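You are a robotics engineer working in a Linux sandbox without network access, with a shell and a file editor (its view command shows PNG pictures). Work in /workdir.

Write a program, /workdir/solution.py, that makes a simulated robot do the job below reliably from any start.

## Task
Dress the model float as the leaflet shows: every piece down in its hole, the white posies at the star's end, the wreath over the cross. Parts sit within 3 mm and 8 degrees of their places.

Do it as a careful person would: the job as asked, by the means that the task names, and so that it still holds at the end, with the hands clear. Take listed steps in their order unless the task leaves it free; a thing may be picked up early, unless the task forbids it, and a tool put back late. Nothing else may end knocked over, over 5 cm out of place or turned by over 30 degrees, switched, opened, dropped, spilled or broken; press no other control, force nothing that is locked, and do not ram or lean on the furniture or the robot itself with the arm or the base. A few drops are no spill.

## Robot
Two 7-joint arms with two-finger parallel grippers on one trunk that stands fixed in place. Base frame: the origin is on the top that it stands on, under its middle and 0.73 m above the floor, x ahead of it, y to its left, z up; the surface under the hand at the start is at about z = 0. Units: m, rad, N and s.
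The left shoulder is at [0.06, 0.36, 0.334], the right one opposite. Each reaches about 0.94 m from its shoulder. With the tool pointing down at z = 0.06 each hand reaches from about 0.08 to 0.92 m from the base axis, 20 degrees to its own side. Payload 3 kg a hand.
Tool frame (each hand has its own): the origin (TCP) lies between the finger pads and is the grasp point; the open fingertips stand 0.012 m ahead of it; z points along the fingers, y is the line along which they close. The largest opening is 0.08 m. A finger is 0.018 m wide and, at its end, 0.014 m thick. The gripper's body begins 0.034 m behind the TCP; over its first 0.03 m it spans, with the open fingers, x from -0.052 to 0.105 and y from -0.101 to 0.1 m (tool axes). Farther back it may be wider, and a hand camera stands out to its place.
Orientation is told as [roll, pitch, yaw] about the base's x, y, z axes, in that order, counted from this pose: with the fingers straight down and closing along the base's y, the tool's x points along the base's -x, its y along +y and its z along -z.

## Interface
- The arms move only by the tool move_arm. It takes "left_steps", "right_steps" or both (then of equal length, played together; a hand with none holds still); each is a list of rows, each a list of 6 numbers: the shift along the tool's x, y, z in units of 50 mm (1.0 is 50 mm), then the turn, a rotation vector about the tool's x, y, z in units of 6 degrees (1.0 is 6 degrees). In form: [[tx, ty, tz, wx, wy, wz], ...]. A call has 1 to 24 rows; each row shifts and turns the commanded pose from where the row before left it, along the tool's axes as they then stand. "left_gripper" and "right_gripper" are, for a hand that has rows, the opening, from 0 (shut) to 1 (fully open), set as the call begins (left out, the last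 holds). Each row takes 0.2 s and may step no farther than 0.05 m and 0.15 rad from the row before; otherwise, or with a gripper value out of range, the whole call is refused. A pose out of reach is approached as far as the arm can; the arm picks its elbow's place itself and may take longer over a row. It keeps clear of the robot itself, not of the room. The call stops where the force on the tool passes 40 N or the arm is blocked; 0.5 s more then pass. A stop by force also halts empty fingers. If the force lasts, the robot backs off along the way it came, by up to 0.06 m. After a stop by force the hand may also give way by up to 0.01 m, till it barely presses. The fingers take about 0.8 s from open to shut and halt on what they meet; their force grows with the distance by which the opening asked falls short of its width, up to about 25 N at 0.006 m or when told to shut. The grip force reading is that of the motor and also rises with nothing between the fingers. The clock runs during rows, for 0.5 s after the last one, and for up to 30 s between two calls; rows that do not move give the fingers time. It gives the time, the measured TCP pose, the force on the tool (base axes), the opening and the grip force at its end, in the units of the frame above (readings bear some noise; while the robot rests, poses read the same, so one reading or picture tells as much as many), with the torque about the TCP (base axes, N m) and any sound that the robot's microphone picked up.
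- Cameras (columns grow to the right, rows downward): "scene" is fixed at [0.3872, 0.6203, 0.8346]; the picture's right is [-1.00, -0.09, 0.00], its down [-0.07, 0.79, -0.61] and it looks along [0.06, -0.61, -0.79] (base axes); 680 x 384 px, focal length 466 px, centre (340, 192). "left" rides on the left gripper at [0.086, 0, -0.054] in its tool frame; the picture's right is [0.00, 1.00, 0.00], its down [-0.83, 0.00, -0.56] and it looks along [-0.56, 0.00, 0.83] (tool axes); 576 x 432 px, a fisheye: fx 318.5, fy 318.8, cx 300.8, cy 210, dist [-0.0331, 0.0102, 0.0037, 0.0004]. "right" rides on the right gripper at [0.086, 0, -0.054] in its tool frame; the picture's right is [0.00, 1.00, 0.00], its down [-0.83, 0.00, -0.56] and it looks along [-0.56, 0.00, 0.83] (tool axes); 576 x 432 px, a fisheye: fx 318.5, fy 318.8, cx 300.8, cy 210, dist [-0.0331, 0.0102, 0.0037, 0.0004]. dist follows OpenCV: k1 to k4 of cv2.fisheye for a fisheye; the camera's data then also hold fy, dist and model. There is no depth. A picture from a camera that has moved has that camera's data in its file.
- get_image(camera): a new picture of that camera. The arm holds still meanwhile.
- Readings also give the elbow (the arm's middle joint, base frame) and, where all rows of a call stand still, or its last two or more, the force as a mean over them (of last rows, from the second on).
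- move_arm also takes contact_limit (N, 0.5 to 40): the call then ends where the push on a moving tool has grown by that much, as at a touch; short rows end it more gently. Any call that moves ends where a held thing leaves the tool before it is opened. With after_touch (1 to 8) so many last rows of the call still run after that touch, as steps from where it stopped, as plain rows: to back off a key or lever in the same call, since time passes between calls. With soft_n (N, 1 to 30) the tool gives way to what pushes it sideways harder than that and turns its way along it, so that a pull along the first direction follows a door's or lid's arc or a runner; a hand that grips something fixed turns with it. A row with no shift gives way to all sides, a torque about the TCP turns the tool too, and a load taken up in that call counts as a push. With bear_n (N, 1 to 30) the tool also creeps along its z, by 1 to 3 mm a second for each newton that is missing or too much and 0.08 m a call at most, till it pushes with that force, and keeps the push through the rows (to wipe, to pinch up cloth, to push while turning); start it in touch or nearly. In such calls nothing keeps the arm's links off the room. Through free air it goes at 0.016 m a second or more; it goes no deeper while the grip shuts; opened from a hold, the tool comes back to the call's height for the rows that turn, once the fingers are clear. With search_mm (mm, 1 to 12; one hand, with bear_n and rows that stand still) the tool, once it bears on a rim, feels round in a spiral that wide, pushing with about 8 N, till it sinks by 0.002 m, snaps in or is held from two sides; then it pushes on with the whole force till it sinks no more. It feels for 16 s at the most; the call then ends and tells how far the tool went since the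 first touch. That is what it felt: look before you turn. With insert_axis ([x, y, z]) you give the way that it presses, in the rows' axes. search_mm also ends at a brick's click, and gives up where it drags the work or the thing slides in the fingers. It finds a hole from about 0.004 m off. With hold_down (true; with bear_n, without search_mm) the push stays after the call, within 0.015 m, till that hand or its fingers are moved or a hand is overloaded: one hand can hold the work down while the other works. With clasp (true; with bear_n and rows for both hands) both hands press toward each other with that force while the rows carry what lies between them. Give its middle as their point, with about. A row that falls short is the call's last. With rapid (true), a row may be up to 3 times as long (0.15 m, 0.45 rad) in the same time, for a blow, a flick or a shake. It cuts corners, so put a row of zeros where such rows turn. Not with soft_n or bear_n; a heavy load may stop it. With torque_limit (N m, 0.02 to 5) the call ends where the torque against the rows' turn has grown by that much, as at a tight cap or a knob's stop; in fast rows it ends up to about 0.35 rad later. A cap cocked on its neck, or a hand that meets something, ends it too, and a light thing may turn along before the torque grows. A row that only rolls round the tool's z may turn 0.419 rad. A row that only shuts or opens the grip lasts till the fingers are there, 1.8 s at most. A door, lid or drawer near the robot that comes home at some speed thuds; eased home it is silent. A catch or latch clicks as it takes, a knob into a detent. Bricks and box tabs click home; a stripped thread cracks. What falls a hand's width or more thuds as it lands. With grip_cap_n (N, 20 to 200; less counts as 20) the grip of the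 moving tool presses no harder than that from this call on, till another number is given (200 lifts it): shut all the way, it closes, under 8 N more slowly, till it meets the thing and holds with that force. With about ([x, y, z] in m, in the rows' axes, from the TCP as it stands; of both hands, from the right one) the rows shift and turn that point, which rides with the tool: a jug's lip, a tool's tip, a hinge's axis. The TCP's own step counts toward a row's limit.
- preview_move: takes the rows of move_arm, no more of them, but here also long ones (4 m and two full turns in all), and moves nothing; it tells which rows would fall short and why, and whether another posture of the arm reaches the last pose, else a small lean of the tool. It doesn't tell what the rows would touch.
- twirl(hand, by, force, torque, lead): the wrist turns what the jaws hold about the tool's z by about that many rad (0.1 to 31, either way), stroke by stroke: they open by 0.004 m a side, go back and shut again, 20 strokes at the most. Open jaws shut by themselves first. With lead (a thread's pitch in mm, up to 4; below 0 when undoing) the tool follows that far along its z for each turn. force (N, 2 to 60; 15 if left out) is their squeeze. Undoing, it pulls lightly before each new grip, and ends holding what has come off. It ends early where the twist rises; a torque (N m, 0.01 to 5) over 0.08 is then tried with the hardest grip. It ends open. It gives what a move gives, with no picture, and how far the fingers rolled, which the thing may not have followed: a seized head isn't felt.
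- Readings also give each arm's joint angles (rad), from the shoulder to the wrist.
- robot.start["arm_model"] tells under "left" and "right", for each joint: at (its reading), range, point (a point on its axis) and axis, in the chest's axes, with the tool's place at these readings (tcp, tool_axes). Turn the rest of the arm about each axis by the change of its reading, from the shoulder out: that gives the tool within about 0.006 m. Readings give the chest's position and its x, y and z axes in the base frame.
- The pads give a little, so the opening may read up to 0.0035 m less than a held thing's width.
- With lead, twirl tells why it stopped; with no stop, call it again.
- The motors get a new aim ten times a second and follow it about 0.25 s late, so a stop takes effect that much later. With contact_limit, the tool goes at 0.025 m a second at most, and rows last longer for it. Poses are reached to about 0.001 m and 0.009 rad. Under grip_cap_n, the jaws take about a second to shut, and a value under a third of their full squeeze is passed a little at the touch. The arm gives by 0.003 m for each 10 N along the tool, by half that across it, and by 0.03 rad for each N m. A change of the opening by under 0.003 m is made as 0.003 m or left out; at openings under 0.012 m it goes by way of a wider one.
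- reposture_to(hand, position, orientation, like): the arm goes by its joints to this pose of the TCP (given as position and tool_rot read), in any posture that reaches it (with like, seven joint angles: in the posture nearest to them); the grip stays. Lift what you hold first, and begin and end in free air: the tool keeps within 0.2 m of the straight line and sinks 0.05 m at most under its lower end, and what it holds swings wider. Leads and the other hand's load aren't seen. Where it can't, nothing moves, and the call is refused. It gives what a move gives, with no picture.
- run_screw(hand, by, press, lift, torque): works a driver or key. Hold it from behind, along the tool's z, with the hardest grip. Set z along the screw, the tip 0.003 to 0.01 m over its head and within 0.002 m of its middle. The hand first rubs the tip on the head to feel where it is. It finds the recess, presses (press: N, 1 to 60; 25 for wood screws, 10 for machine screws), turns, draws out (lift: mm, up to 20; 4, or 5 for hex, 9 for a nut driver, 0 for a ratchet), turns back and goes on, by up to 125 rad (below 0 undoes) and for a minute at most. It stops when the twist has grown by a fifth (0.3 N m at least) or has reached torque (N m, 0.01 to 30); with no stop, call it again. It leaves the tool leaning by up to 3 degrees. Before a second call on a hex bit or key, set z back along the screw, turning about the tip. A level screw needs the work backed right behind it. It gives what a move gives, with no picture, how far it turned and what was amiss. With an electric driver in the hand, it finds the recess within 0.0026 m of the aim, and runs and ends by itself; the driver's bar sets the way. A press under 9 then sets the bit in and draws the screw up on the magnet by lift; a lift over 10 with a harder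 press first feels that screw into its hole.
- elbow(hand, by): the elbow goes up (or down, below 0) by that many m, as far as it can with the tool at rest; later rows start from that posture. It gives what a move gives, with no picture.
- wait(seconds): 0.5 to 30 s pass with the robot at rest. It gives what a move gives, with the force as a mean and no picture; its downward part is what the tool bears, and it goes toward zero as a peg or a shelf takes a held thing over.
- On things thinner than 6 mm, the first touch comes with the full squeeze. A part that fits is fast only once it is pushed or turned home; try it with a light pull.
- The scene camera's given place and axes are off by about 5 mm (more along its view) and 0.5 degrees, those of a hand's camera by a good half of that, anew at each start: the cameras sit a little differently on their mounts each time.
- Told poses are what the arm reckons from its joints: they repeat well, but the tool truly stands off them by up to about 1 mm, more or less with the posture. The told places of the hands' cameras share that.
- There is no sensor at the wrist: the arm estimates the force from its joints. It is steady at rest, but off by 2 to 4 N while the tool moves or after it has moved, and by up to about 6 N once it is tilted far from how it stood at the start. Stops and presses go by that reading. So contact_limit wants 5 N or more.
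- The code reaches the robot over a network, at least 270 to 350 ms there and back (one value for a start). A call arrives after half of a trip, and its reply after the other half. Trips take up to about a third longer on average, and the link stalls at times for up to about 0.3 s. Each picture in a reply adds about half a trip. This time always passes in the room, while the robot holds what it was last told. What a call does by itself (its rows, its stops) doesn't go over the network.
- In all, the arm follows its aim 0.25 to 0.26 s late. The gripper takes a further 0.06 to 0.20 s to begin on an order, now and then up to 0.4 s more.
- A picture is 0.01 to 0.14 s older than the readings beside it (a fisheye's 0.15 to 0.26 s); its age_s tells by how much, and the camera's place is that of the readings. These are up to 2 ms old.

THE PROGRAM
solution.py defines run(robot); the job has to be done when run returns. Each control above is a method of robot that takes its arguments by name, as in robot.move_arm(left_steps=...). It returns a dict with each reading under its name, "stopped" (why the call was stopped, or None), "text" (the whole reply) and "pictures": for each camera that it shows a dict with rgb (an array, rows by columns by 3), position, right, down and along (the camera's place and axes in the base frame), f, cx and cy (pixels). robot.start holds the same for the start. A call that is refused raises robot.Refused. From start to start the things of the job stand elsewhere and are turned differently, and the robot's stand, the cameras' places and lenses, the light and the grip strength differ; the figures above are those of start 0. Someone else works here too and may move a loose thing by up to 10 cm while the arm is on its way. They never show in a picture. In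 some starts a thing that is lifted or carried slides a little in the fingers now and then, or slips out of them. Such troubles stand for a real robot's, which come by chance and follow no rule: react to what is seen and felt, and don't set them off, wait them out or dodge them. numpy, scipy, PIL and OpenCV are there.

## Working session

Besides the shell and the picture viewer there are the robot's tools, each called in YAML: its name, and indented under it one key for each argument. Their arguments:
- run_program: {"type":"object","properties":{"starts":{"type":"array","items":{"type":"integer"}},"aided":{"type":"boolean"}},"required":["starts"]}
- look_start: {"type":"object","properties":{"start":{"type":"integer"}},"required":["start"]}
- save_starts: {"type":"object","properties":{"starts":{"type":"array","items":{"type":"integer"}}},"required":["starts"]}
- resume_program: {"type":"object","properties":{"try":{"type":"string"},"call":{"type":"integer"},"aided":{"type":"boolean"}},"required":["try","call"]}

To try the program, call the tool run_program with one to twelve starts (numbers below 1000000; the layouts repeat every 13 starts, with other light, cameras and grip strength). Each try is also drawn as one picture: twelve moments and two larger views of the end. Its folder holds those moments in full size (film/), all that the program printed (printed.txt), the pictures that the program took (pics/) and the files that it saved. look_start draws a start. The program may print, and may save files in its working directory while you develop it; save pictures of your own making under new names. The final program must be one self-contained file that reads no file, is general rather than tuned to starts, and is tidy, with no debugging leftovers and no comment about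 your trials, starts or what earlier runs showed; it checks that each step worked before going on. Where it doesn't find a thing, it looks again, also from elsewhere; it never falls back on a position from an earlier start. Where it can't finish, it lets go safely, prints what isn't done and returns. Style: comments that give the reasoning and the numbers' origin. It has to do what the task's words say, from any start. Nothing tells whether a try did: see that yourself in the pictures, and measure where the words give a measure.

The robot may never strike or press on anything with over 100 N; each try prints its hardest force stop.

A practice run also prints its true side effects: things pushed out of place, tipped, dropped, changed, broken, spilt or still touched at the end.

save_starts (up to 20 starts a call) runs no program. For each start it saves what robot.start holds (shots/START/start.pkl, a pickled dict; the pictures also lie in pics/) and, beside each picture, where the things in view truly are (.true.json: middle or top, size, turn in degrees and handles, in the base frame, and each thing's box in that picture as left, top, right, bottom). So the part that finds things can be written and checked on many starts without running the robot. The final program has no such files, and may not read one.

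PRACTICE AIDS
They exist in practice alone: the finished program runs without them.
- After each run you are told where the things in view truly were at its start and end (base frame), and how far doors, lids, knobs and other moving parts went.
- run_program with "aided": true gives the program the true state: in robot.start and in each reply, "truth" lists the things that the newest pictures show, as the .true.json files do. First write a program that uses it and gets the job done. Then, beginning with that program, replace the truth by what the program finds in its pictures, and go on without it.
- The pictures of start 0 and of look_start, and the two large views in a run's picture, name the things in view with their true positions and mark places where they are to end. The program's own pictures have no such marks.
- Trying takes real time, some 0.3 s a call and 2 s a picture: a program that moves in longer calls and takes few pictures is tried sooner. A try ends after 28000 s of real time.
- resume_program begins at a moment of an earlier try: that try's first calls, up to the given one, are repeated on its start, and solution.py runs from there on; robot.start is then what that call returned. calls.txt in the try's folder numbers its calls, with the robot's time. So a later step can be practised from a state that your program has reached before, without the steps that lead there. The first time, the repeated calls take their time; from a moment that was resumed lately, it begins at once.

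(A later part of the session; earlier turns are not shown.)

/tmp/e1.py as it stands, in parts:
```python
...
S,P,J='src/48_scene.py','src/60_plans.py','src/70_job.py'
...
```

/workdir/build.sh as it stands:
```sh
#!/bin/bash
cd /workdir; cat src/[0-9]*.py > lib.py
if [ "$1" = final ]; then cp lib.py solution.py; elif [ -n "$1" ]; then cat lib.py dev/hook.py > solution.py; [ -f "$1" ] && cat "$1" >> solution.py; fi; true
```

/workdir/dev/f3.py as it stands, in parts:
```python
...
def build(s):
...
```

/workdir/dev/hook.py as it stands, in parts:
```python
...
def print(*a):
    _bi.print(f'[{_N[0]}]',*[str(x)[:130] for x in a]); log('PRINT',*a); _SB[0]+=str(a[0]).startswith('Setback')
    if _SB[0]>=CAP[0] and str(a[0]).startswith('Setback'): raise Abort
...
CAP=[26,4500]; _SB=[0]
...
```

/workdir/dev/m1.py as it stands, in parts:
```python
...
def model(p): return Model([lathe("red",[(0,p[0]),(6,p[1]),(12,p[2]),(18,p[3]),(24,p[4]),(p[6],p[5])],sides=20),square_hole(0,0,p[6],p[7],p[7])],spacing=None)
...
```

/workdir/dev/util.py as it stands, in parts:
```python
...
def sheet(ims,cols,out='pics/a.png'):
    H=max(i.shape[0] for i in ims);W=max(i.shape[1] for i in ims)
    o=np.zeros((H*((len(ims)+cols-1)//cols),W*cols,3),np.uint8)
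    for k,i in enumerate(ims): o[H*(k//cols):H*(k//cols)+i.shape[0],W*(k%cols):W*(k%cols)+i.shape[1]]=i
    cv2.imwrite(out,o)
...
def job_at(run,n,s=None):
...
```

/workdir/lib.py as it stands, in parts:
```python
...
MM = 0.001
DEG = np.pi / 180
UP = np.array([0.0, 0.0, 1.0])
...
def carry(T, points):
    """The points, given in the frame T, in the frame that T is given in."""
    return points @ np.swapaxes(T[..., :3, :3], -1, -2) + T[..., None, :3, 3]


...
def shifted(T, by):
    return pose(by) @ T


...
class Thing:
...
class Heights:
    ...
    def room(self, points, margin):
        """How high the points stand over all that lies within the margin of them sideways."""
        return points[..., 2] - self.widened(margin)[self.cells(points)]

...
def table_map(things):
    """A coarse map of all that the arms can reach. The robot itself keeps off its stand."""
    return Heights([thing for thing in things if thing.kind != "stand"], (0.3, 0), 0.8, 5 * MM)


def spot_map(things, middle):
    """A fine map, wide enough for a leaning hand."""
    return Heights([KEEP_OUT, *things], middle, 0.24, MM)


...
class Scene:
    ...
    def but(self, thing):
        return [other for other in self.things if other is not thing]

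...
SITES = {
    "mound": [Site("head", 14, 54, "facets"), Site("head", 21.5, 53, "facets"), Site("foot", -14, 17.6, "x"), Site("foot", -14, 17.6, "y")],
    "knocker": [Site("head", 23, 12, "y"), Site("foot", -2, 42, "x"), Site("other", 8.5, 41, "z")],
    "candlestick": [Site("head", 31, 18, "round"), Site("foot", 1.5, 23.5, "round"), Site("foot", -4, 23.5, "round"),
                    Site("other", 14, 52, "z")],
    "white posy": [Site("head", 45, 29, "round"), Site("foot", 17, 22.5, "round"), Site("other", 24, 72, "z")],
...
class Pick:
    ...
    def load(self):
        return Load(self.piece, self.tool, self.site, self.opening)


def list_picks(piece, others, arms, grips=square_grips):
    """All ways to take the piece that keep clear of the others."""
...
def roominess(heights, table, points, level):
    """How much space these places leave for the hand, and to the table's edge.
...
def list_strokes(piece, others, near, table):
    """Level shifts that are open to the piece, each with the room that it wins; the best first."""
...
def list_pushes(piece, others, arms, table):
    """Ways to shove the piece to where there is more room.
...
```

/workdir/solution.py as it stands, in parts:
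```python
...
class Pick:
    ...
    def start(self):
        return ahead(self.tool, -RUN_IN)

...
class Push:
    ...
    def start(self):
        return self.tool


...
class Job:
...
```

View /workdir/pics/a.png

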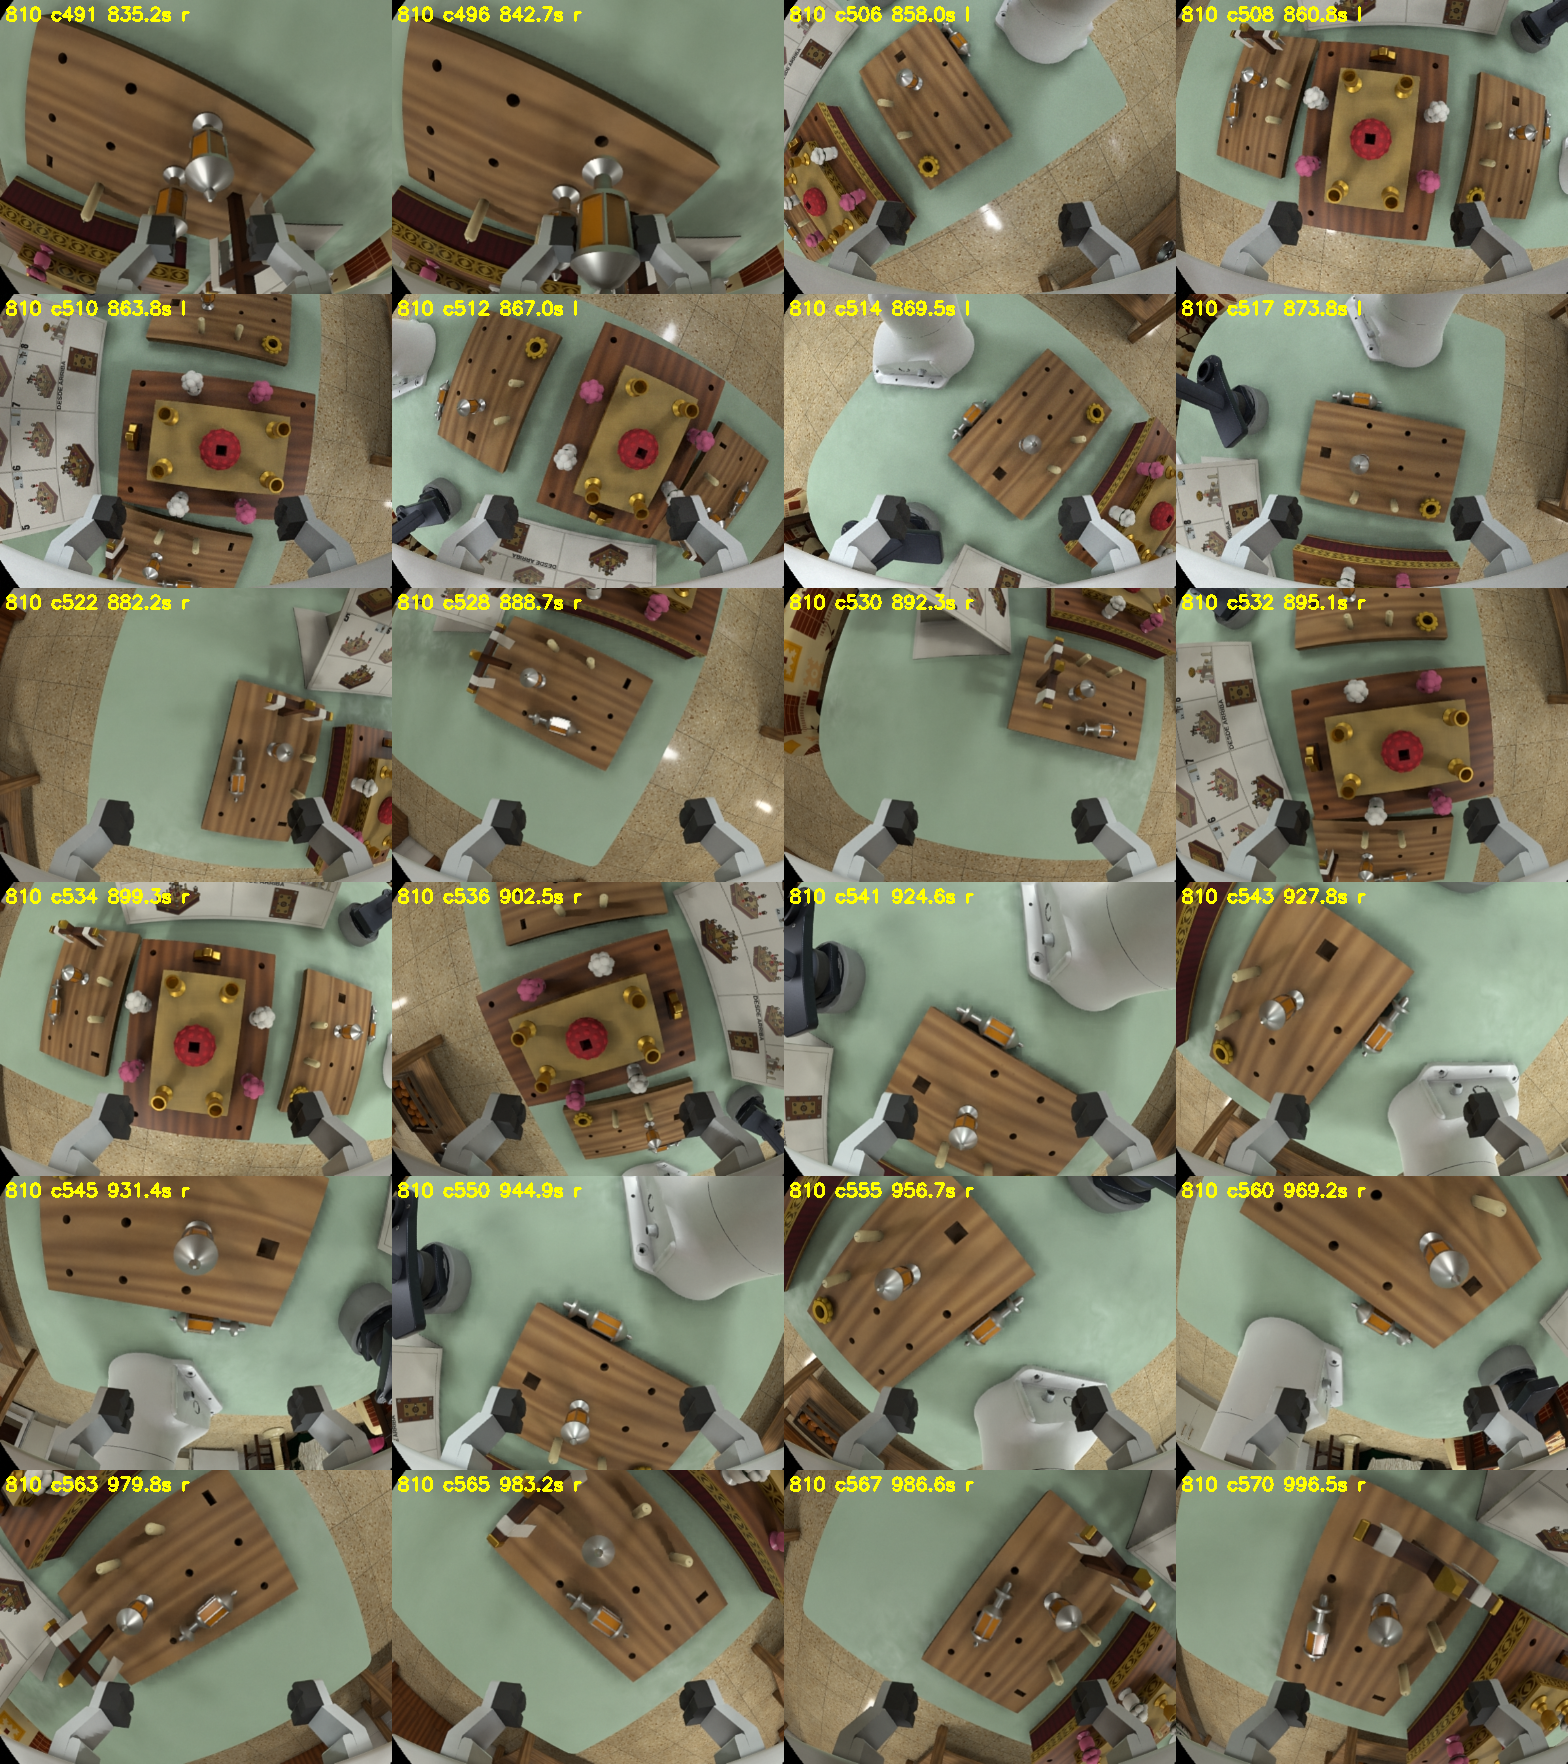

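```bash
cd /workdir; python - <<'E'
import glob,cv2,numpy as np,json
def pics(run):
    calls=[l.split() for l in open(f'runs/{run}/calls.txt')]
    fs=sorted(glob.glob(f'runs/{run}/pics/*.png'),key=lambda f:int(f.split('/')[-1].split('_')[0]))
    return [c for c in calls if c[3]=='get_image'],[f for f in fs if not f.split('/')[-1].startswith('000')]
for run,lo,hi in (('030_start5810',560,1000),('030_start7771',450,900)):
    g,fs=pics(run); out=[]
    for c,f in zip(g,fs):
        if lo<int(c[0])<hi:
            j=json.load(open(f[:-3]+'json')); p=np.array(j['position']); a=np.array(j['along']); h=p-a*p[2]/a[2] if a[2]<-.2 else p
            out.append(f"{c[0]}{f.split('_')[-1][0]}({h[0]*100:.0f},{h[1]*100:.0f},{p[2]*100:.0f})")
    print(run,' '.join(out))
E
```

```text
030_start5810 563r(66,-22,28) 565r(67,-21,28) 567r(66,-20,28) 570r(59,-19,24) 573r(59,-18,18) 578r(58,-19,15) 584r(30,1,29) 587r(30,4,23) 590r(30,2,20) 594r(30,1,18) 597r(30,4,23) 603r(20,17,23) 606r(20,19,18) 611r(21,17,15) 615r(45,-11,29) 618r(46,-8,21) 621r(46,-10,20) 624r(45,-10,18) 627r(46,-7,23) 633r(66,-20,24) 637r(65,-22,18) 642r(64,-23,16) 648r(44,17,27) 652r(57,14,14) 655r(57,14,12) 658r(57,14,10) 661r(57,14,15) 668r(12,21,19) 672r(15,25,7) 678l(30,30,39) 680l(45,2,40) 682l(43,-0,40) 684l(40,2,39) 686l(15,17,40) 688l(20,20,40) 693r(66,-30,40) 699r(70,-15,39) 701r(55,-38,40) 703r(43,-0,39) 705r(43,-0,40) 707r(43,2,38) 710r(15,27,27) 716r(15,27,22) 723r(14,27,22) 725r(15,28,16) 727r(14,26,16) 729r(14,27,16) 737r(20,32,7) 752r(10,19,27) 757r(10,20,26) 762r(9,19,22) 764r(10,19,27) 769r(10,19,26) 775r(9,19,26) 777r(9,19,27) 782r(10,19,26) 784r(8,19,22) 786r(10,19,27) 791r(9,19,26) 796r(8,19,22) 802l(30,30,39) 804l(45,2,40) 806l(43,-0,40) 808l(40,2,39) 810l(15,17,40) 812l(20,20,40) 815r(66,-30,40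) 821r(70,-15,39) 823r(55,-38,40) 825r(43,0,39) 827r(43,-0,40) 829r(43,2,38) 832r(10,19,27) 837r(10,19,26) 839r(9,19,22) 844r(10,19,27) 849r(10,19,26) 854r(9,19,26) 859r(10,19,27) 861r(10,19,26) 863r(9,19,22) 865r(10,19,26) 867r(9,19,26) 872r(9,18,22) 874r(10,19,27) 879r(10,19,26) 884r(8,19,22) 890l(30,30,39) 892l(45,2,40) 894l(43,-0,40) 896l(40,2,39) 898l(15,17,40) 901l(20,20,40) 904r(66,-30,40) 907r(70,-15,39) 909r(55,-38,40) 911r(43,-0,39) 917r(43,-0,40) 923r(43,2,38) 928r(10,19,27) 933r(10,19,26) 938r(9,19,26) 940r(10,19,26) 945r(10,19,26) 950r(9,19,22) 952r(10,19,26) 955r(9,19,26) 957r(9,18,22) 959r(10,19,27) 964r(10,19,26) 966r(9,19,26) 968r(10,19,26) 970r(9,19,26) 975r(8,18,22) 981l(30,30,39) 983l(45,2,40) 989l(43,-0,40) 991l(40,2,39) 997l(15,17,40)
030_start7771 452l(33,-92,40) 455l(35,-84,36) 461l(36,-79,33) 464l(31,-0,28) 466l(23,-5,21) 469l(26,-3,18) 472l(28,-2,16) 475l(23,-5,21) 480r(63,-23,24) 483r(64,-22,18) 488r(63,-24,15) 494r(59,10,29) 497r(59,12,22) 500r(59,11,20) 503r(59,10,18) 506r(59,13,23) 513r(21,18,23) 516r(20,19,18) 521r(21,17,15) 525r(44,20,29) 528r(45,22,22) 531r(45,21,20) 534r(45,20,18) 537r(45,23,23) 543r(46,-19,24) 545r(48,-15,24) 547r(48,-18,24) 550r(47,-18,19) 555r(45,-17,15) 562l(30,30,39) 564l(45,2,40) 566l(43,-0,40) 568l(40,2,39) 570l(15,17,40) 573l(20,20,40) 578r(66,-30,40) 584r(70,-15,39) 586r(55,-38,40) 588r(43,-0,39) 590r(43,-0,40) 592r(43,2,38) 597r(13,22,27) 599r(13,23,22) 601r(12,22,22) 608r(46,-18,26) 610r(46,-17,26) 612r(46,-17,26) 619r(12,23,16) 622r(17,28,8) 637r(6,17,26) 639r(6,17,26) 648r(5,17,22) 650r(7,17,19) 653r(3,13,14) 658r(2,12,12) 664r(42,19,26) 666r(48,-17,22) 670l(62,-52,40) 673l(60,-46,34) 679l(60,-45,31) 682l(43,-18,29) 685l(43,-20,22) 688l(43,-19,20) 691l(43,-18,18) 694l(43,-22,23) 702r(46,-18,28) 708r(46,-18,26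) 710r(45,-17,26) 716r(46,-18,26) 718r(46,-18,26) 720r(45,-17,26) 726r(46,-18,26) 728r(46,-18,26) 730r(46,-17,26) 736r(45,-18,28) 742r(46,-18,26) 744r(45,-17,26) 751l(30,30,39) 753l(45,2,40) 755l(43,-0,40) 757l(40,2,39) 759l(15,17,40) 762l(20,20,40) 765r(66,-30,40) 771r(70,-15,39) 773r(55,-38,40) 775r(43,0,39) 777r(43,0,40) 779r(43,2,38) 781r(46,-18,26) 783r(46,-18,26) 785r(45,-17,26) 791r(46,-18,26) 793r(46,-18,26) 795r(45,-17,26) 797r(46,-18,26) 799r(46,-18,26) 801r(45,-17,26) 807r(46,-18,26) 809r(46,-18,26) 811r(46,-17,26) 817r(46,-18,26) 819r(46,-18,26) 821r(46,-17,26) 826l(30,30,39) 828l(45,2,40) 834l(43,-0,40) 836l(40,2,39) 842l(15,17,40) 845l(20,20,40) 848r(66,-30,40) 854r(70,-15,39) 856r(55,-38,40) 858r(43,0,39) 860r(43,0,40) 862r(43,2,38) 864r(46,-18,26) 866r(46,-18,26) 868r(46,-17,26) 870r(46,-18,26) 872r(46,-18,26) 874r(45,-17,26) 880r(46,-18,26) 882r(46,-18,26) 884r(45,-17,26) 890r(46,-18,26) 892r(46,-18,26) 894r(45,-17,26)
```

```bash
cd /workdir; cat > dev/calls.py <<'E'
import sys,glob,cv2,numpy as np
ims=[]
for a in sys.argv[1:]:
    run,cs=a.split(':')
    g=[l.split() for l in open(f'runs/{run}/calls.txt') if 'get_image' in l]
    fs=[f for f in sorted(glob.glob(f'runs/{run}/pics/*.png'),key=lambda f:int(f.split('/')[-1].split('_')[0])) if not f.split('/')[-1].startswith('000')]
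    d={c[0]:f for c,f in zip(g,fs)}
    for c in cs.split(','):
        im=cv2.resize(cv2.imread(d[c]),None,fx=.68,fy=.68); cv2.putText(im,f"{run[-4:]} c{c}",(5,20),0,.6,(0,255,255),2); ims.append(im)
cols=4;H,W=ims[0].shape[:2]
o=np.zeros((H*((len(ims)+cols-1)//cols),W*cols,3),np.uint8)
for k,i in enumerate(ims): o[H*(k//cols):H*(k//cols)+H,W*(k%cols):W*(k%cols)+W]=i
cv2.imwrite('pics/a.png',o)
E
python dev/calls.py 030_start5810:668,672,729,737,752,757,762,686 030_start7771:543,550,555,608,610,612,622,637
```

```text
(no output)
```

View /workdir/pics/a.png

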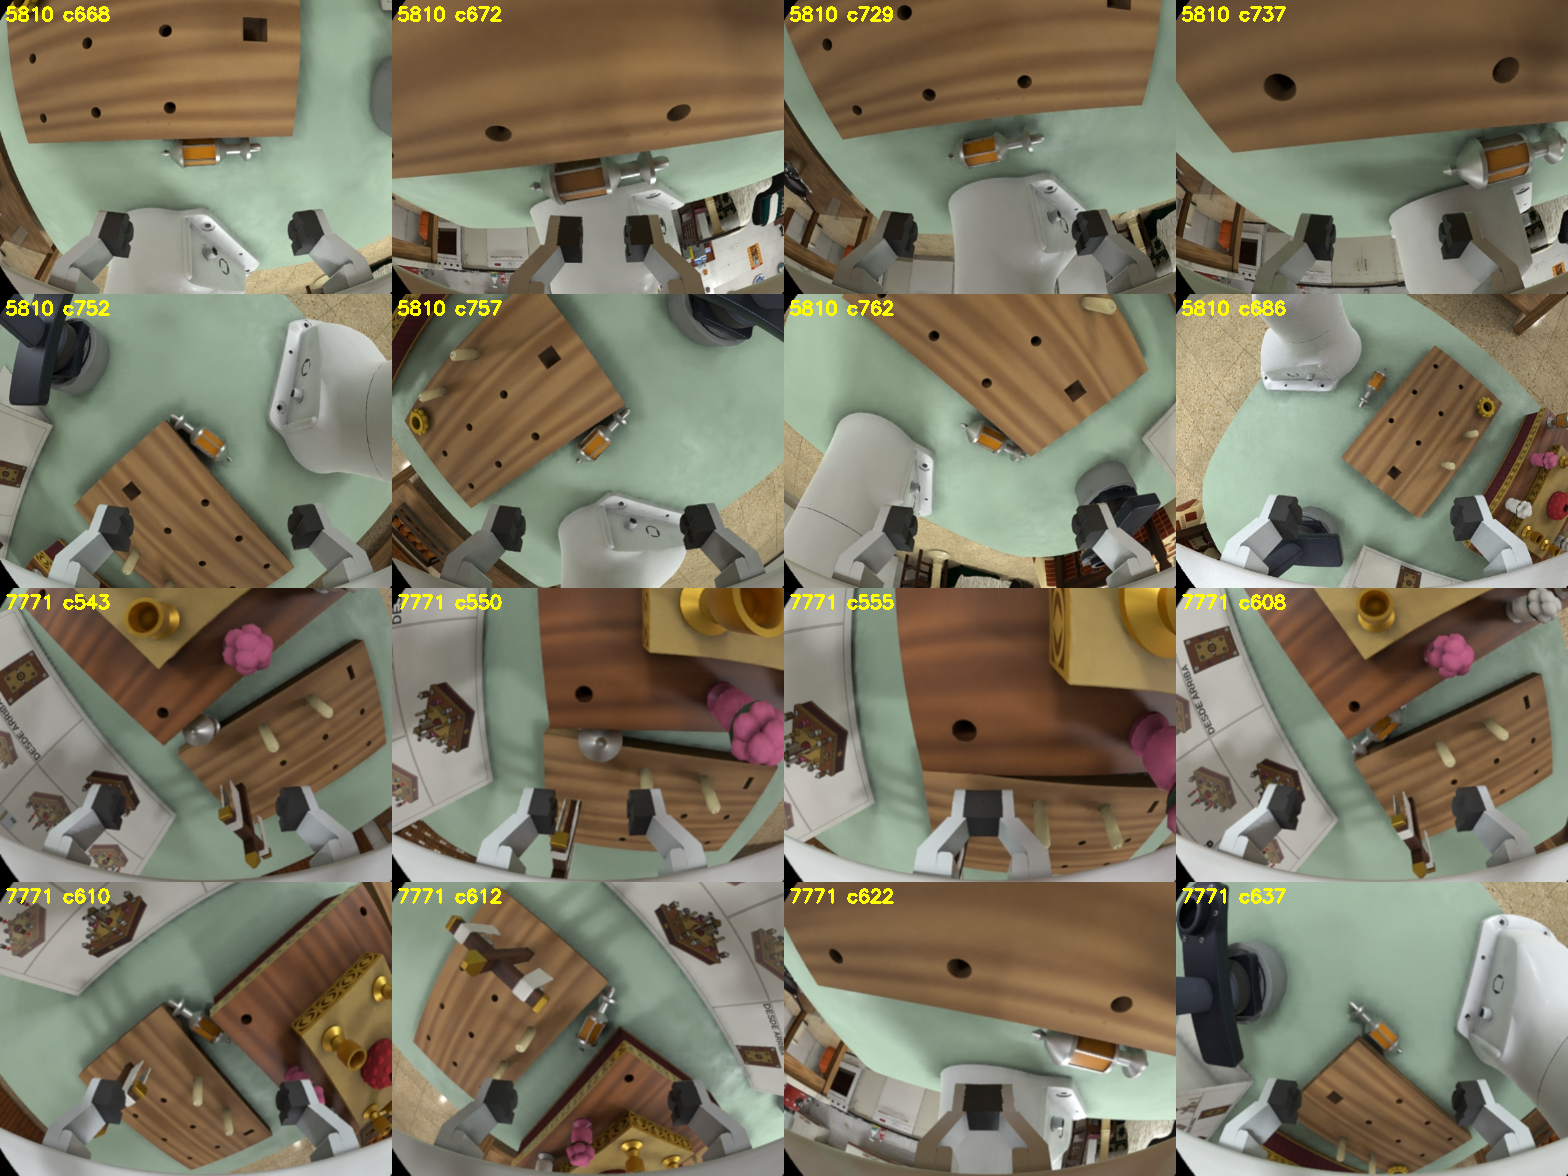

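save_starts:
  starts: [5810,7771]

```text
shots/5810: start.pkl, pics/000_scene.true.json, pics/000_right.true.json, pics/000_left.true.json
shots/7771: start.pkl, pics/000_scene.true.json, pics/000_right.true.json, pics/000_left.true.json
```

```bash
cd /workdir; cp solution.py bak/solution_run030.py; cat > dev/mkfresh.py <<'E'
# resume tail that only supplies arm_model (job surveys from scratch): python dev/mkfresh.py START SETBACKCAP
import sys,pickle,base64
m=pickle.load(open(f'shots/{sys.argv[1]}/start.pkl','rb'))['arm_model']
open('dev/tail.py','w').write(f'''
_init=Job.__init__
def _i(J,robot):
    if 'arm_model' not in robot.start: robot.start['arm_model']={m!r}
    _init(J,robot)
Job.__init__=_i
CAP[:]=[{sys.argv[2]},9000]
''')
E
sed -n 745,752p runs/030_start5810/calls.txt | tr '\n' ';'; sed -n 694,703p runs/030_start7771/calls.txt | tr '\n' ';'
```

```text
745 1321.2 s reposture_to;746 1324.1 s reposture_to;747 1326.6 s reposture_to;748 1329.6 s reposture_to;749 1331.8 s reposture_to;750 1332.2 s preview_move;751 1333.7 s move_arm;752 1334.1 s get_image;694 1164.8 s get_image;695 1169.3 s preview_move;696 1170.3 s move_arm;697 1173.2 s reposture_to;698 1175.2 s reposture_to;699 1178.2 s reposture_to;700 1178.6 s preview_move;701 1180.2 s move_arm;702 1180.6 s get_image;703 1181.3 s preview_move;
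```

```bash
cd /workdir; python dev/mkfresh.py 5810 2; ./build.sh dev/tail.py; tail -8 solution.py | cut -c1-150
```

```text
    except Abort: _bi.print('ABORTED at',_N[0],'t',_J[0].arms[0].readings['t'],'seated',len(_J[0].scene.seated))

_init=Job.__init__
def _i(J,robot):
    if 'arm_model' not in robot.start: robot.start['arm_model']={'left': {'at': [-0.00436, -0.11641, 0.02583, 2.07555, 0.00279, 1.18124, 0.02182], 'ra
    _init(J,robot)
Job.__init__=_i
CAP[:]=[2,9000]
```

resume_program:
  try: "030_start5810"
  call: 752

```text
start 5810: the program ran to its end; ended at 1513 s after 89 calls; force stops 0; side effects: none; picture: runs/032_start5810/film.png
truly, at the start (base frame, m): model float middle [0.455, 0.01, 0.054], turned -41.0 degrees; white posy middle [0.66, -0.297, 0.013], turned 84.0 degrees; pink posy middle [0.651, -0.383, 0.013], turned 110.0 degrees; brass knocker middle [0.743, -0.083, 0.009], turned 6.0 degrees; gilt candlestick middle [0.669, -0.211, 0.034], turned 133.0 degrees; gilt candlestick middle [0.732, -0.248, 0.026], turned 132.0 degrees; little taper middle [0.585, -0.12, 0.037], turned 133.0 degrees; little lantern middle [0.619, -0.257, 0.054], turned 133.0 degrees; little lantern middle [0.577, -0.212, 0.054], turned 133.0 degrees; little taper middle [0.535, -0.166, 0.037], turned 133.0 degrees; wooden cross middle [0.527, -0.258, 0.076], turned 133.0 degrees; yellow wreath middle [0.356, 0.205, 0.027], turned 135.0 degrees; pink posy middle [0.313, 0.249, 0.044], turned 135.0 degrees; white posy middle [0.351, 0.313, 0.013], turned -79.0 degrees; little taper middle [0.308, 0.157, 0.037], turned 135.0 degrees; gilt candlestick middle [0.057, 0.185, 0.011], turned -149.0 degrees
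truly, at the end (base frame, m): model float middle [0.455, 0.01, 0.054], turned -41.0 degrees; white posy middle [0.488, -0.079, 0.104], turned -137.0 degrees; pink posy middle [0.548, -0.009, 0.104], turned -36.0 degrees; brass knocker middle [0.372, -0.085, 0.089], turned -41.0 degrees; gilt candlestick middle [0.434, -0.066, 0.122], turned 159.0 degrees; gilt candlestick middle [0.383, -0.022, 0.122], turned 169.0 degrees; little taper middle [0.585, -0.12, 0.037], turned 133.0 degrees; little lantern middle [0.476, 0.16, 0.114], turned -105.0 degrees; little lantern middle [0.309, -0.032, 0.114], turned 167.0 degrees; little taper middle [0.535, -0.166, 0.037], turned 133.0 degrees; wooden cross middle [0.527, -0.258, 0.076], turned 133.0 degrees; yellow wreath middle [0.356, 0.205, 0.027], turned 135.0 degrees; pink posy middle [0.423, 0.099, 0.104], turned 119.0 degrees; white posy middle [0.362, 0.029, 0.104], turned 153.0 degrees; little taper middle [0.308, 0.157, 0.037], turned 135.0 degrees; gilt candlestick middle [0.528, 0.042, 0.122], turned 16.0 degrees
[75] Setback: the lantern can't be got at.
[89] Setback: the lantern can't be got at.
ABORTED at 89 t 1512.7 seated 13
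```

```bash
cd /workdir; python dev/mkfresh.py 7771 2; ./build.sh dev/tail.py
```

```text
(no output)
```

resume_program:
  try: "030_start7771"
  call: 702

```text
start 7771: the program ran to its end; ended at 1342 s after 79 calls; force stops 1, the hardest at 40 N; side effects: none; picture: runs/033_start7771/film.png
truly, at the start (base frame, m): model float middle [0.433, 0.01, 0.054], turned 143.0 degrees; white posy middle [0.793, -0.169, 0.013], turned 142.0 degrees; pink posy middle [0.677, -0.269, 0.013], turned 130.0 degrees; brass knocker middle [0.754, -0.06, 0.009], turned -61.0 degrees; gilt candlestick middle [0.758, -0.201, 0.026], turned -106.0 degrees; gilt candlestick middle [0.558, -0.388, 0.026], turned 104.0 degrees; little taper middle [0.581, -0.116, 0.037], turned 135.0 degrees; little lantern middle [0.621, -0.252, 0.054], turned 135.0 degrees; little lantern middle [0.462, -0.164, 0.047], turned -122.0 degrees; little taper middle [0.533, -0.164, 0.037], turned 135.0 degrees; wooden cross middle [0.529, -0.256, 0.076], turned 135.0 degrees; yellow wreath middle [0.356, 0.205, 0.027], turned 135.0 degrees; pink posy middle [0.313, 0.249, 0.044], turned 135.0 degrees; white posy middle [0.269, 0.293, 0.044], turned 135.0 degrees; little taper middle [0.308, 0.157, 0.037], turned 135.0 degrees; gilt candlestick middle [0.264, 0.201, 0.034], turned 135.0 degrees
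truly, at the end (base frame, m): model float middle [0.433, 0.01, 0.054], turned 143.0 degrees; white posy middle [0.394, 0.096, 0.104], turned -164.0 degrees; pink posy middle [0.338, 0.022, 0.104], turned -173.0 degrees; brass knocker middle [0.509, 0.112, 0.089], turned 144.0 degrees; gilt candlestick middle [0.448, 0.088, 0.122], turned -66.0 degrees; gilt candlestick middle [0.503, 0.048, 0.122], turned 156.0 degrees; little taper middle [0.582, -0.119, 0.037], turned 136.0 degrees; little lantern middle [0.574, 0.062, 0.114], turned 159.0 degrees; little lantern middle [0.456, -0.178, 0.013], turned -26.0 degrees; little taper middle [0.534, -0.168, 0.037], turned 137.0 degrees; wooden cross middle [0.532, -0.26, 0.076], turned 136.0 degrees; yellow wreath middle [0.356, 0.205, 0.027], turned 135.0 degrees; pink posy middle [0.472, -0.076, 0.104], turned 94.0 degrees; white posy middle [0.527, -0.002, 0.104], turned 111.0 degrees; little taper middle [0.308, 0.157, 0.037], turned 135.0 degrees; gilt candlestick middle [0.362, -0.027, 0.122], turned 104.0 degrees
[69] Setback: the lantern can't be got at.
[79] Setback: the lantern can't be got at.
ABORTED at 79 t 1341.1 seated 13
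```

```bash
cd /workdir; ./build.sh final; export OMP_NUM_THREADS=1 OPENBLAS_NUM_THREADS=1
ls runs/032_start5810/v*.pkl | tail -1; ls runs/033_start7771/v*.pkl | tail -1; cat src/45_clearance.py | sed -n 1,133p
```

```text
runs/032_start5810/v027.pkl
runs/033_start7771/v027.pkl

# ---------------------------------------------------------------- keeping clear

class Heights:
    """The height of everything over a square of the table.

    A hand that is clear of it can come straight down, and go straight up again.
    """

    def __init__(self, things, middle, half, cell):
        self.corner, self.cell, self.grown = np.asarray(middle[:2]) - half, cell, {}
        self.map = np.zeros((int(2 * half / cell),) * 2, np.float32)
        for thing in things:
            corners = (carry(thing.T, thing.model.corners)[:, :2] - self.corner) / cell
            low, high = (np.clip(v, 0, len(self.map)).astype(int) for v in (corners.min(0), corners.max(0) + 2))
            cells = np.mgrid[low[0]:high[0], low[1]:high[1]].reshape(2, -1).T
            for part in np.array_split(cells, 1 + len(cells) * len(thing.model.planes) // 1000000):
                at = tuple(part.T)
                self.map[at] = np.maximum(self.map[at], thing.model.tops(thing.T, self.corner + part * cell))

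    def widened(self, margin):
        """The map with everything grown sideways by the margin, or shrunk if that is below 0."""
        reach = int(round(margin / self.cell))
        if reach not in self.grown:
            x, y = np.mgrid[-abs(reach):abs(reach) + 1, -abs(reach):abs(reach) + 1]
            disc = (np.hypot(x, y) <= abs(reach) + 0.3).astype(np.uint8)
            self.grown[reach] = (cv2.dilate if reach > 0 else cv2.erode)(self.map, disc)
        return self.grown[reach]

    def at_least(self, heights):
        higher = copy.copy(self)
        higher.map, higher.grown = np.maximum(self.map, heights), {}
        return higher

    def along(self, way):
        """The map of the highest thing that is passed on this way from each place."""
        x, y = np.round(way[:2] / self.cell).astype(int).tolist()
        reach = max(abs(x), abs(y))
        line = cv2.line(np.zeros((2 * reach + 1,) * 2, np.uint8), (reach, reach), (reach + y, reach + x), 1)
        return self.at_least(cv2.dilate(self.map, line))

    def cells(self, points):
        cells = np.clip((points[..., :2] - self.corner) / self.cell + 0.5, 0, len(self.map) - 1).astype(np.int32)
        return cells[..., 0], cells[..., 1]

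    def room(self, points, margin):
        """How high the points stand over all that lies within the margin of them sideways."""
        return points[..., 2] - self.widened(margin)[self.cells(points)]

    def apart(self, points, height):
        """How far the points lie, sideways, from all that reaches this height."""
        return cv2.distanceTransform((self.map < height).astype(np.uint8), cv2.DIST_L2, 5)[self.cells(points)] * self.cell


def table_map(things):
    """A coarse map of all that the arms can reach. The robot itself keeps off its stand."""
    return Heights([thing for thing in things if thing.kind != "stand"], (0.3, 0), 0.8, 5 * MM)


def spot_map(things, middle):
    """A fine map, wide enough for a leaning hand."""
    return Heights([KEEP_OUT, *things], middle, 0.24, MM)


def spread_over(solid, spacing):
    """Points on a convex solid's edges and faces, about `spacing` mm apart."""
    hull, points = ConvexHull(solid[1]), []
    for a, b, c in hull.points[hull.simplices]:
        n = int(max(np.linalg.norm(b - a), np.linalg.norm(c - a), np.linalg.norm(c - b)) / spacing * 2) + 1
        i, j = np.triu_indices(n + 1)
        points.append(a + np.outer(i, b - a) / n + np.outer(n - j, c - a) / n)
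    points = np.vstack(points)
    points = points[np.argsort(-np.linalg.norm(points - hull.points.mean(0), axis=1))]
    return points[np.unique(np.floor(points / spacing + 0.5), axis=0, return_index=True)[1]] * MM


# Points on the hand: close together near the fingertips, wider apart farther back.
FINGER = np.vstack([spread_over(solid, 3) for solid in gripper_solids(0)[3:6]])
BODY = np.vstack([spread_over(solid, spacing) for solid, spacing in zip(gripper_solids(0)[6:], (6, 5, 6, 5, 16, 25))])
BODY = BODY[(BODY[:, 2] > -70 * MM) | (np.arange(len(BODY)) % 3 == 0)]
ROUGH_HAND = np.vstack([spread_over(solid, 22) for solid in gripper_solids(OPEN)])
OPEN_HAND = Model(gripper_solids(OPEN), spacing=None)
# The robot's own guard lets no hand into this space round its stand, as preview_move tells.
GUARD_SOLIDS = [solid for y in (-360, 360) for solid in (
    box("robot", (-90, 60), (y - 95, y + 95), (0, 153)),
    *(lathe("robot", [(0, r), (top, r)], (60, y), 24) for r, top in ((104, 153), (68, 390))))]
KEEP_OUT = Thing("guard", Model(STAND_SOLIDS + GUARD_SOLIDS, spacing=None), np.eye(4))
KEEP_OUT_MAP = table_map([KEEP_OUT])
TALLEST = 0.27  # the leaflet and the cross on the float are 0.263 m high
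UNSEEN = table_map([]).at_least(TALLEST)
MARGINS = np.array([1, 2, 3, 4.5, 6, 9]) * MM


def fingers(opening, every=1):
    """Points on both fingers, for one opening or for each of several."""
    side = FINGER[::every] + np.multiply.outer(opening, (0, 0.5, 0))[..., None, :]
    return np.concatenate([side, side * (1, -1, 1)], -2)


def clearance(heights, tools, openings):
    """For each tool pose, the widest of MARGINS that the hand keeps from everything, or 0.

    Fingertips may come within a millimetre of what is under them: heights are the best known sizes.
    """
    kept, openings = np.zeros(len(tools)), np.broadcast_to(openings, len(tools))
    alive = np.flatnonzero(heights.room(carry(tools, BODY[::9]), MARGINS[0]).min(1) > 0)
    for part in np.array_split(alive, 1 + len(alive) // 100):
        body, tips = (carry(tools[part], points).astype(np.float32) for points in (BODY, fingers(openings[part])))
        for margin in MARGINS:
            clear = heights.room(body, margin).min(1) > min(margin, 6 * MM)
            clear &= heights.room(tips, margin).min(1) > MM
            part, body, tips = part[clear], body[clear], tips[clear]
            kept[part] = margin
    return kept


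def leaning(numbers):
    """The hand's axes from the first three numbers of each row: its lean about x and y, and its heading."""
    return rot(numbers[:, :3] * (1, 1, 0)) @ rot(numbers[:, :3] * UP) @ FINGERS_DOWN


def best_of(merit_of, low, high, count=40):
    """Rows of numbers within the bounds, and their merits: the best of many random ones, each bettered in ever smaller steps."""
    low, high = np.array(low), np.array(high)
    rows = RANDOM.uniform(low, high, (2400, len(low)))
    rows = rows[np.argsort(-np.concatenate([merit_of(part) for part in np.array_split(rows, 6)]))[:count]]
    for spread in 0.09 * 0.78 ** np.arange(10):
        change = RANDOM.normal(size=(10, *rows.shape)) * spread * np.minimum(high - low, 2)
        change[0] = 0
        tries = np.clip(rows + change, low, high)
        merits = merit_of(tries.reshape(-1, len(low))).reshape(10, -1)
        rows = tries[merits.argmax(0), np.arange(count)]
    return rows, merits.max(0)
```

```bash
cd /workdir; export OMP_NUM_THREADS=1 OPENBLAS_NUM_THREADS=1; cat > dev/z1.py <<'E'
from dev.util import *
import lib
for run in ('032_start5810','033_start7771'):
    J,v=job_at(run,27); S=J.scene
    p=[t for t in S.loose if t.kind=='lantern'][0]; others=S.but(p)
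    print(run,(p.centre*1e3).round(),p.T[:3,2].round(2),[(t.kind,(t.centre*1e3).round()) for t in S.loose if t is not p])
    without=spot_map(others,p.centre)
    st=list_strokes(p,others,without,S.table); print(' strokes',[((s*1e3).round()[:2].tolist(),round(w,3)) for s,w in st[:10]])
    print(' sunk',without.room(carry(p.T,p.model.cloud),-3*MM).min())
    t=time.time(); P=list_pushes(p,others,J.arms,S.table); print(' pushes',len(P),time.time()-t)
    for g in (square_grips,askew_grips): print(' picks',len(list_picks(p,others,J.arms,g)), 'fixed only',len(list_picks(p,[*S.fixtures,*S.seated.values()],J.arms,g)))
    m=spot_map(S.things,p.centre).map; im=cv2.applyColorMap(np.clip(np.sqrt(m/.3)*255,0,255).astype(np.uint8),cv2.COLORMAP_TURBO)[::-1,::-1]; globals().setdefault('ims',[]).append(im)
sheet(ims,2)
E
python -m dev.z1
```

```text
032_start5810 [ 96. 185.  13.] [0.52 0.85 0.04] [('cross', array([ 527., -257.,   76.])), ('wreath', array([357., 204.,  27.])), ('taper', array([260., 108.,  36.])), ('taper', array([308., 157.,  36.])), ('taper', array([ 535., -166.,   36.])), ('taper', array([ 585., -120.,   36.]))]
 strokes []
 sunk 2.958212040835885e-05
 pushes 0 0.43369150161743164
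 picks 0 fixed only 0
 picks 0 fixed only 0
033_start7771 [ 456. -178.   13.] [0.43 0.9  0.04] [('cross', array([ 533., -260.,   76.])), ('wreath', array([356., 205.,  27.])), ('taper', array([ 534., -168.,   36.])), ('taper', array([308., 157.,  36.])), ('taper', array([259., 109.,  36.])), ('taper', array([ 582., -118.,   36.]))]
 strokes [([-45.0, -53.0], np.float64(0.027))]
 sunk 2.9522966553554783e-05
 pushes 0 0.9120042324066162
 picks 0 fixed only 0
 picks 0 fixed only 0
```

View /workdir/pics/a.png

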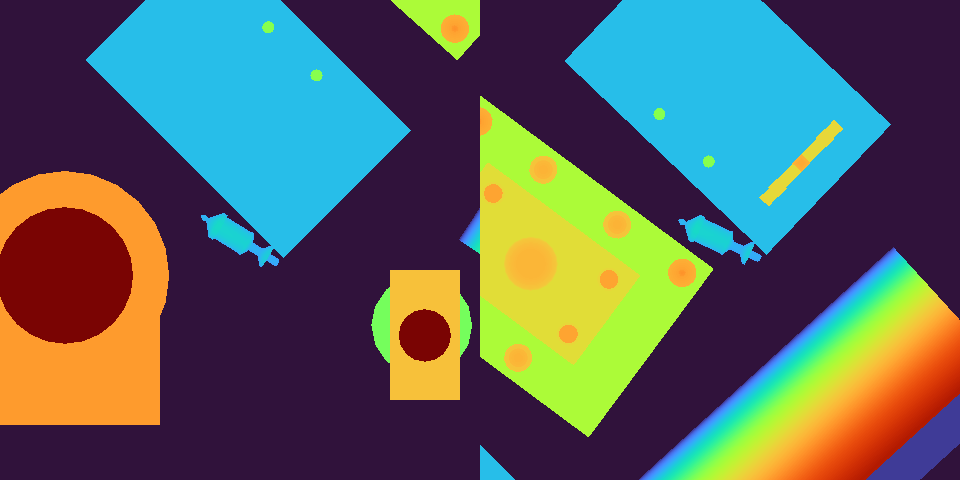

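```bash
cd /workdir; export OMP_NUM_THREADS=1 OPENBLAS_NUM_THREADS=1; cat > dev/z2.py <<'E'
from dev.util import *
import lib
for run in ('032_start5810','033_start7771'):
    J,v=job_at(run,27); S=J.scene
    p=[t for t in S.loose if t.kind=='lantern'][0]; others=S.but(p); near=spot_map(others,p.centre)
    axis,cloud=p.T[:3,2],carry(p.T,p.model.cloud); print(run)
    pts=carry(p.T,np.outer([s.height for s in SITES[p.kind][:2]],UP)); wide=table_map(others)
    for d in range(0,360,15):
        a=d*DEG+np.arctan2(axis[1],axis[0]); w=np.array([np.cos(a),np.sin(a),0])
        L=0
        while L<.12 and near.room(cloud+w*(L+.01),-3*MM).min()>-3*MM: L+=.01
        if L<.01: continue
        out=[]
        for l in (.02,.04,.06,.09,.12):
            if l>L+1e-6: break
            m=Thing(p.kind,p.model,shifted(p.T,w*l)); P=list_picks(m,others,J.arms)
            won=(roominess(wide,S.table,pts+w*l,0)-roominess(wide,S.table,pts,0)).mean()
            lib.list_strokes=lambda *a:[(w*l,.03)]
            keep=lib.list_picks; lib.list_picks=lambda *a:[]; n=len(lib.list_pushes(p,others,J.arms,S.table)); lib.list_picks=keep
            out.append(f"{l*100:.0f}:w{won*100:.0f} m{max([x.margin for x in P],default=0)*1e3:.0f} n{n}")
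        print(' ',d,' | '.join(out))
E
timeout 560 python -m dev.z2
```

```text
032_start5810
  0 2:w-0 m0 n5 | 4:w-1 m0 n7 | 6:w-2 m0 n2 | 9:w-4 m0 n1 | 12:w-5 m0 n1
  15 2:w0 m0 n4 | 4:w-1 m0 n2 | 6:w-4 m5 n0
  30 2:w1 m0 n2 | 4:w-1 m6 n0
  45 2:w1 m0 n3 | 4:w-2 m9 n3
  60 2:w2 m3 n0 | 4:w-1 m9 n0
  75 2:w3 m5 n1 | 4:w1 m9 n4
  90 2:w2 m5 n1 | 4:w3 m9 n1 | 6:w-1 m9 n1
  105 2:w3 m2 n2 | 4:w5 m9 n4 | 6:w4 m9 n2 | 9:w2 m9 n3 | 12:w0 m9 n0
  120 2:w3 m0 n0 | 4:w5 m9 n1 | 6:w6 m9 n0 | 9:w6 m9 n0 | 12:w6 m5 n1
  135 2:w2 m0 n1 | 4:w4 m6 n0 | 6:w7 m9 n0 | 9:w7 m9 n0 | 12:w7 m5 n0
  150 2:w1 m0 n3 | 4:w3 m9 n6 | 6:w4 m9 n3 | 9:w5 m9 n0 | 12:w2 m9 n1
  165 2:w1 m0 n14 | 4:w1 m9 n16 | 6:w1 m9 n14 | 9:w0 m9 n12 | 12:w-4 m9 n8
  345 2:w-1 m0 n7 | 4:w-2 m0 n9
033_start7771
  0 2:w-1 m0 n12 | 4:w-2 m0 n0
  15 2:w-2 m0 n0
  30 
  45 
  60 
  75 
  90 
  105 
  120 
  135 
  150 2:w-1 m0 n2 | 4:w-0 m6 n0 | 6:w3 m6 n0 | 9:w3 m0 n0
  165 2:w-0 m0 n8 | 4:w1 m6 n0 | 6:w2 m9 n0 | 9:w2 m3 n0
  330 
  345 2:w0 m0 n9 | 4:w0 m0 n2 | 6:w1 m0 n0 | 9:w1 m0 n0 | 12:w2 m0 n0
```

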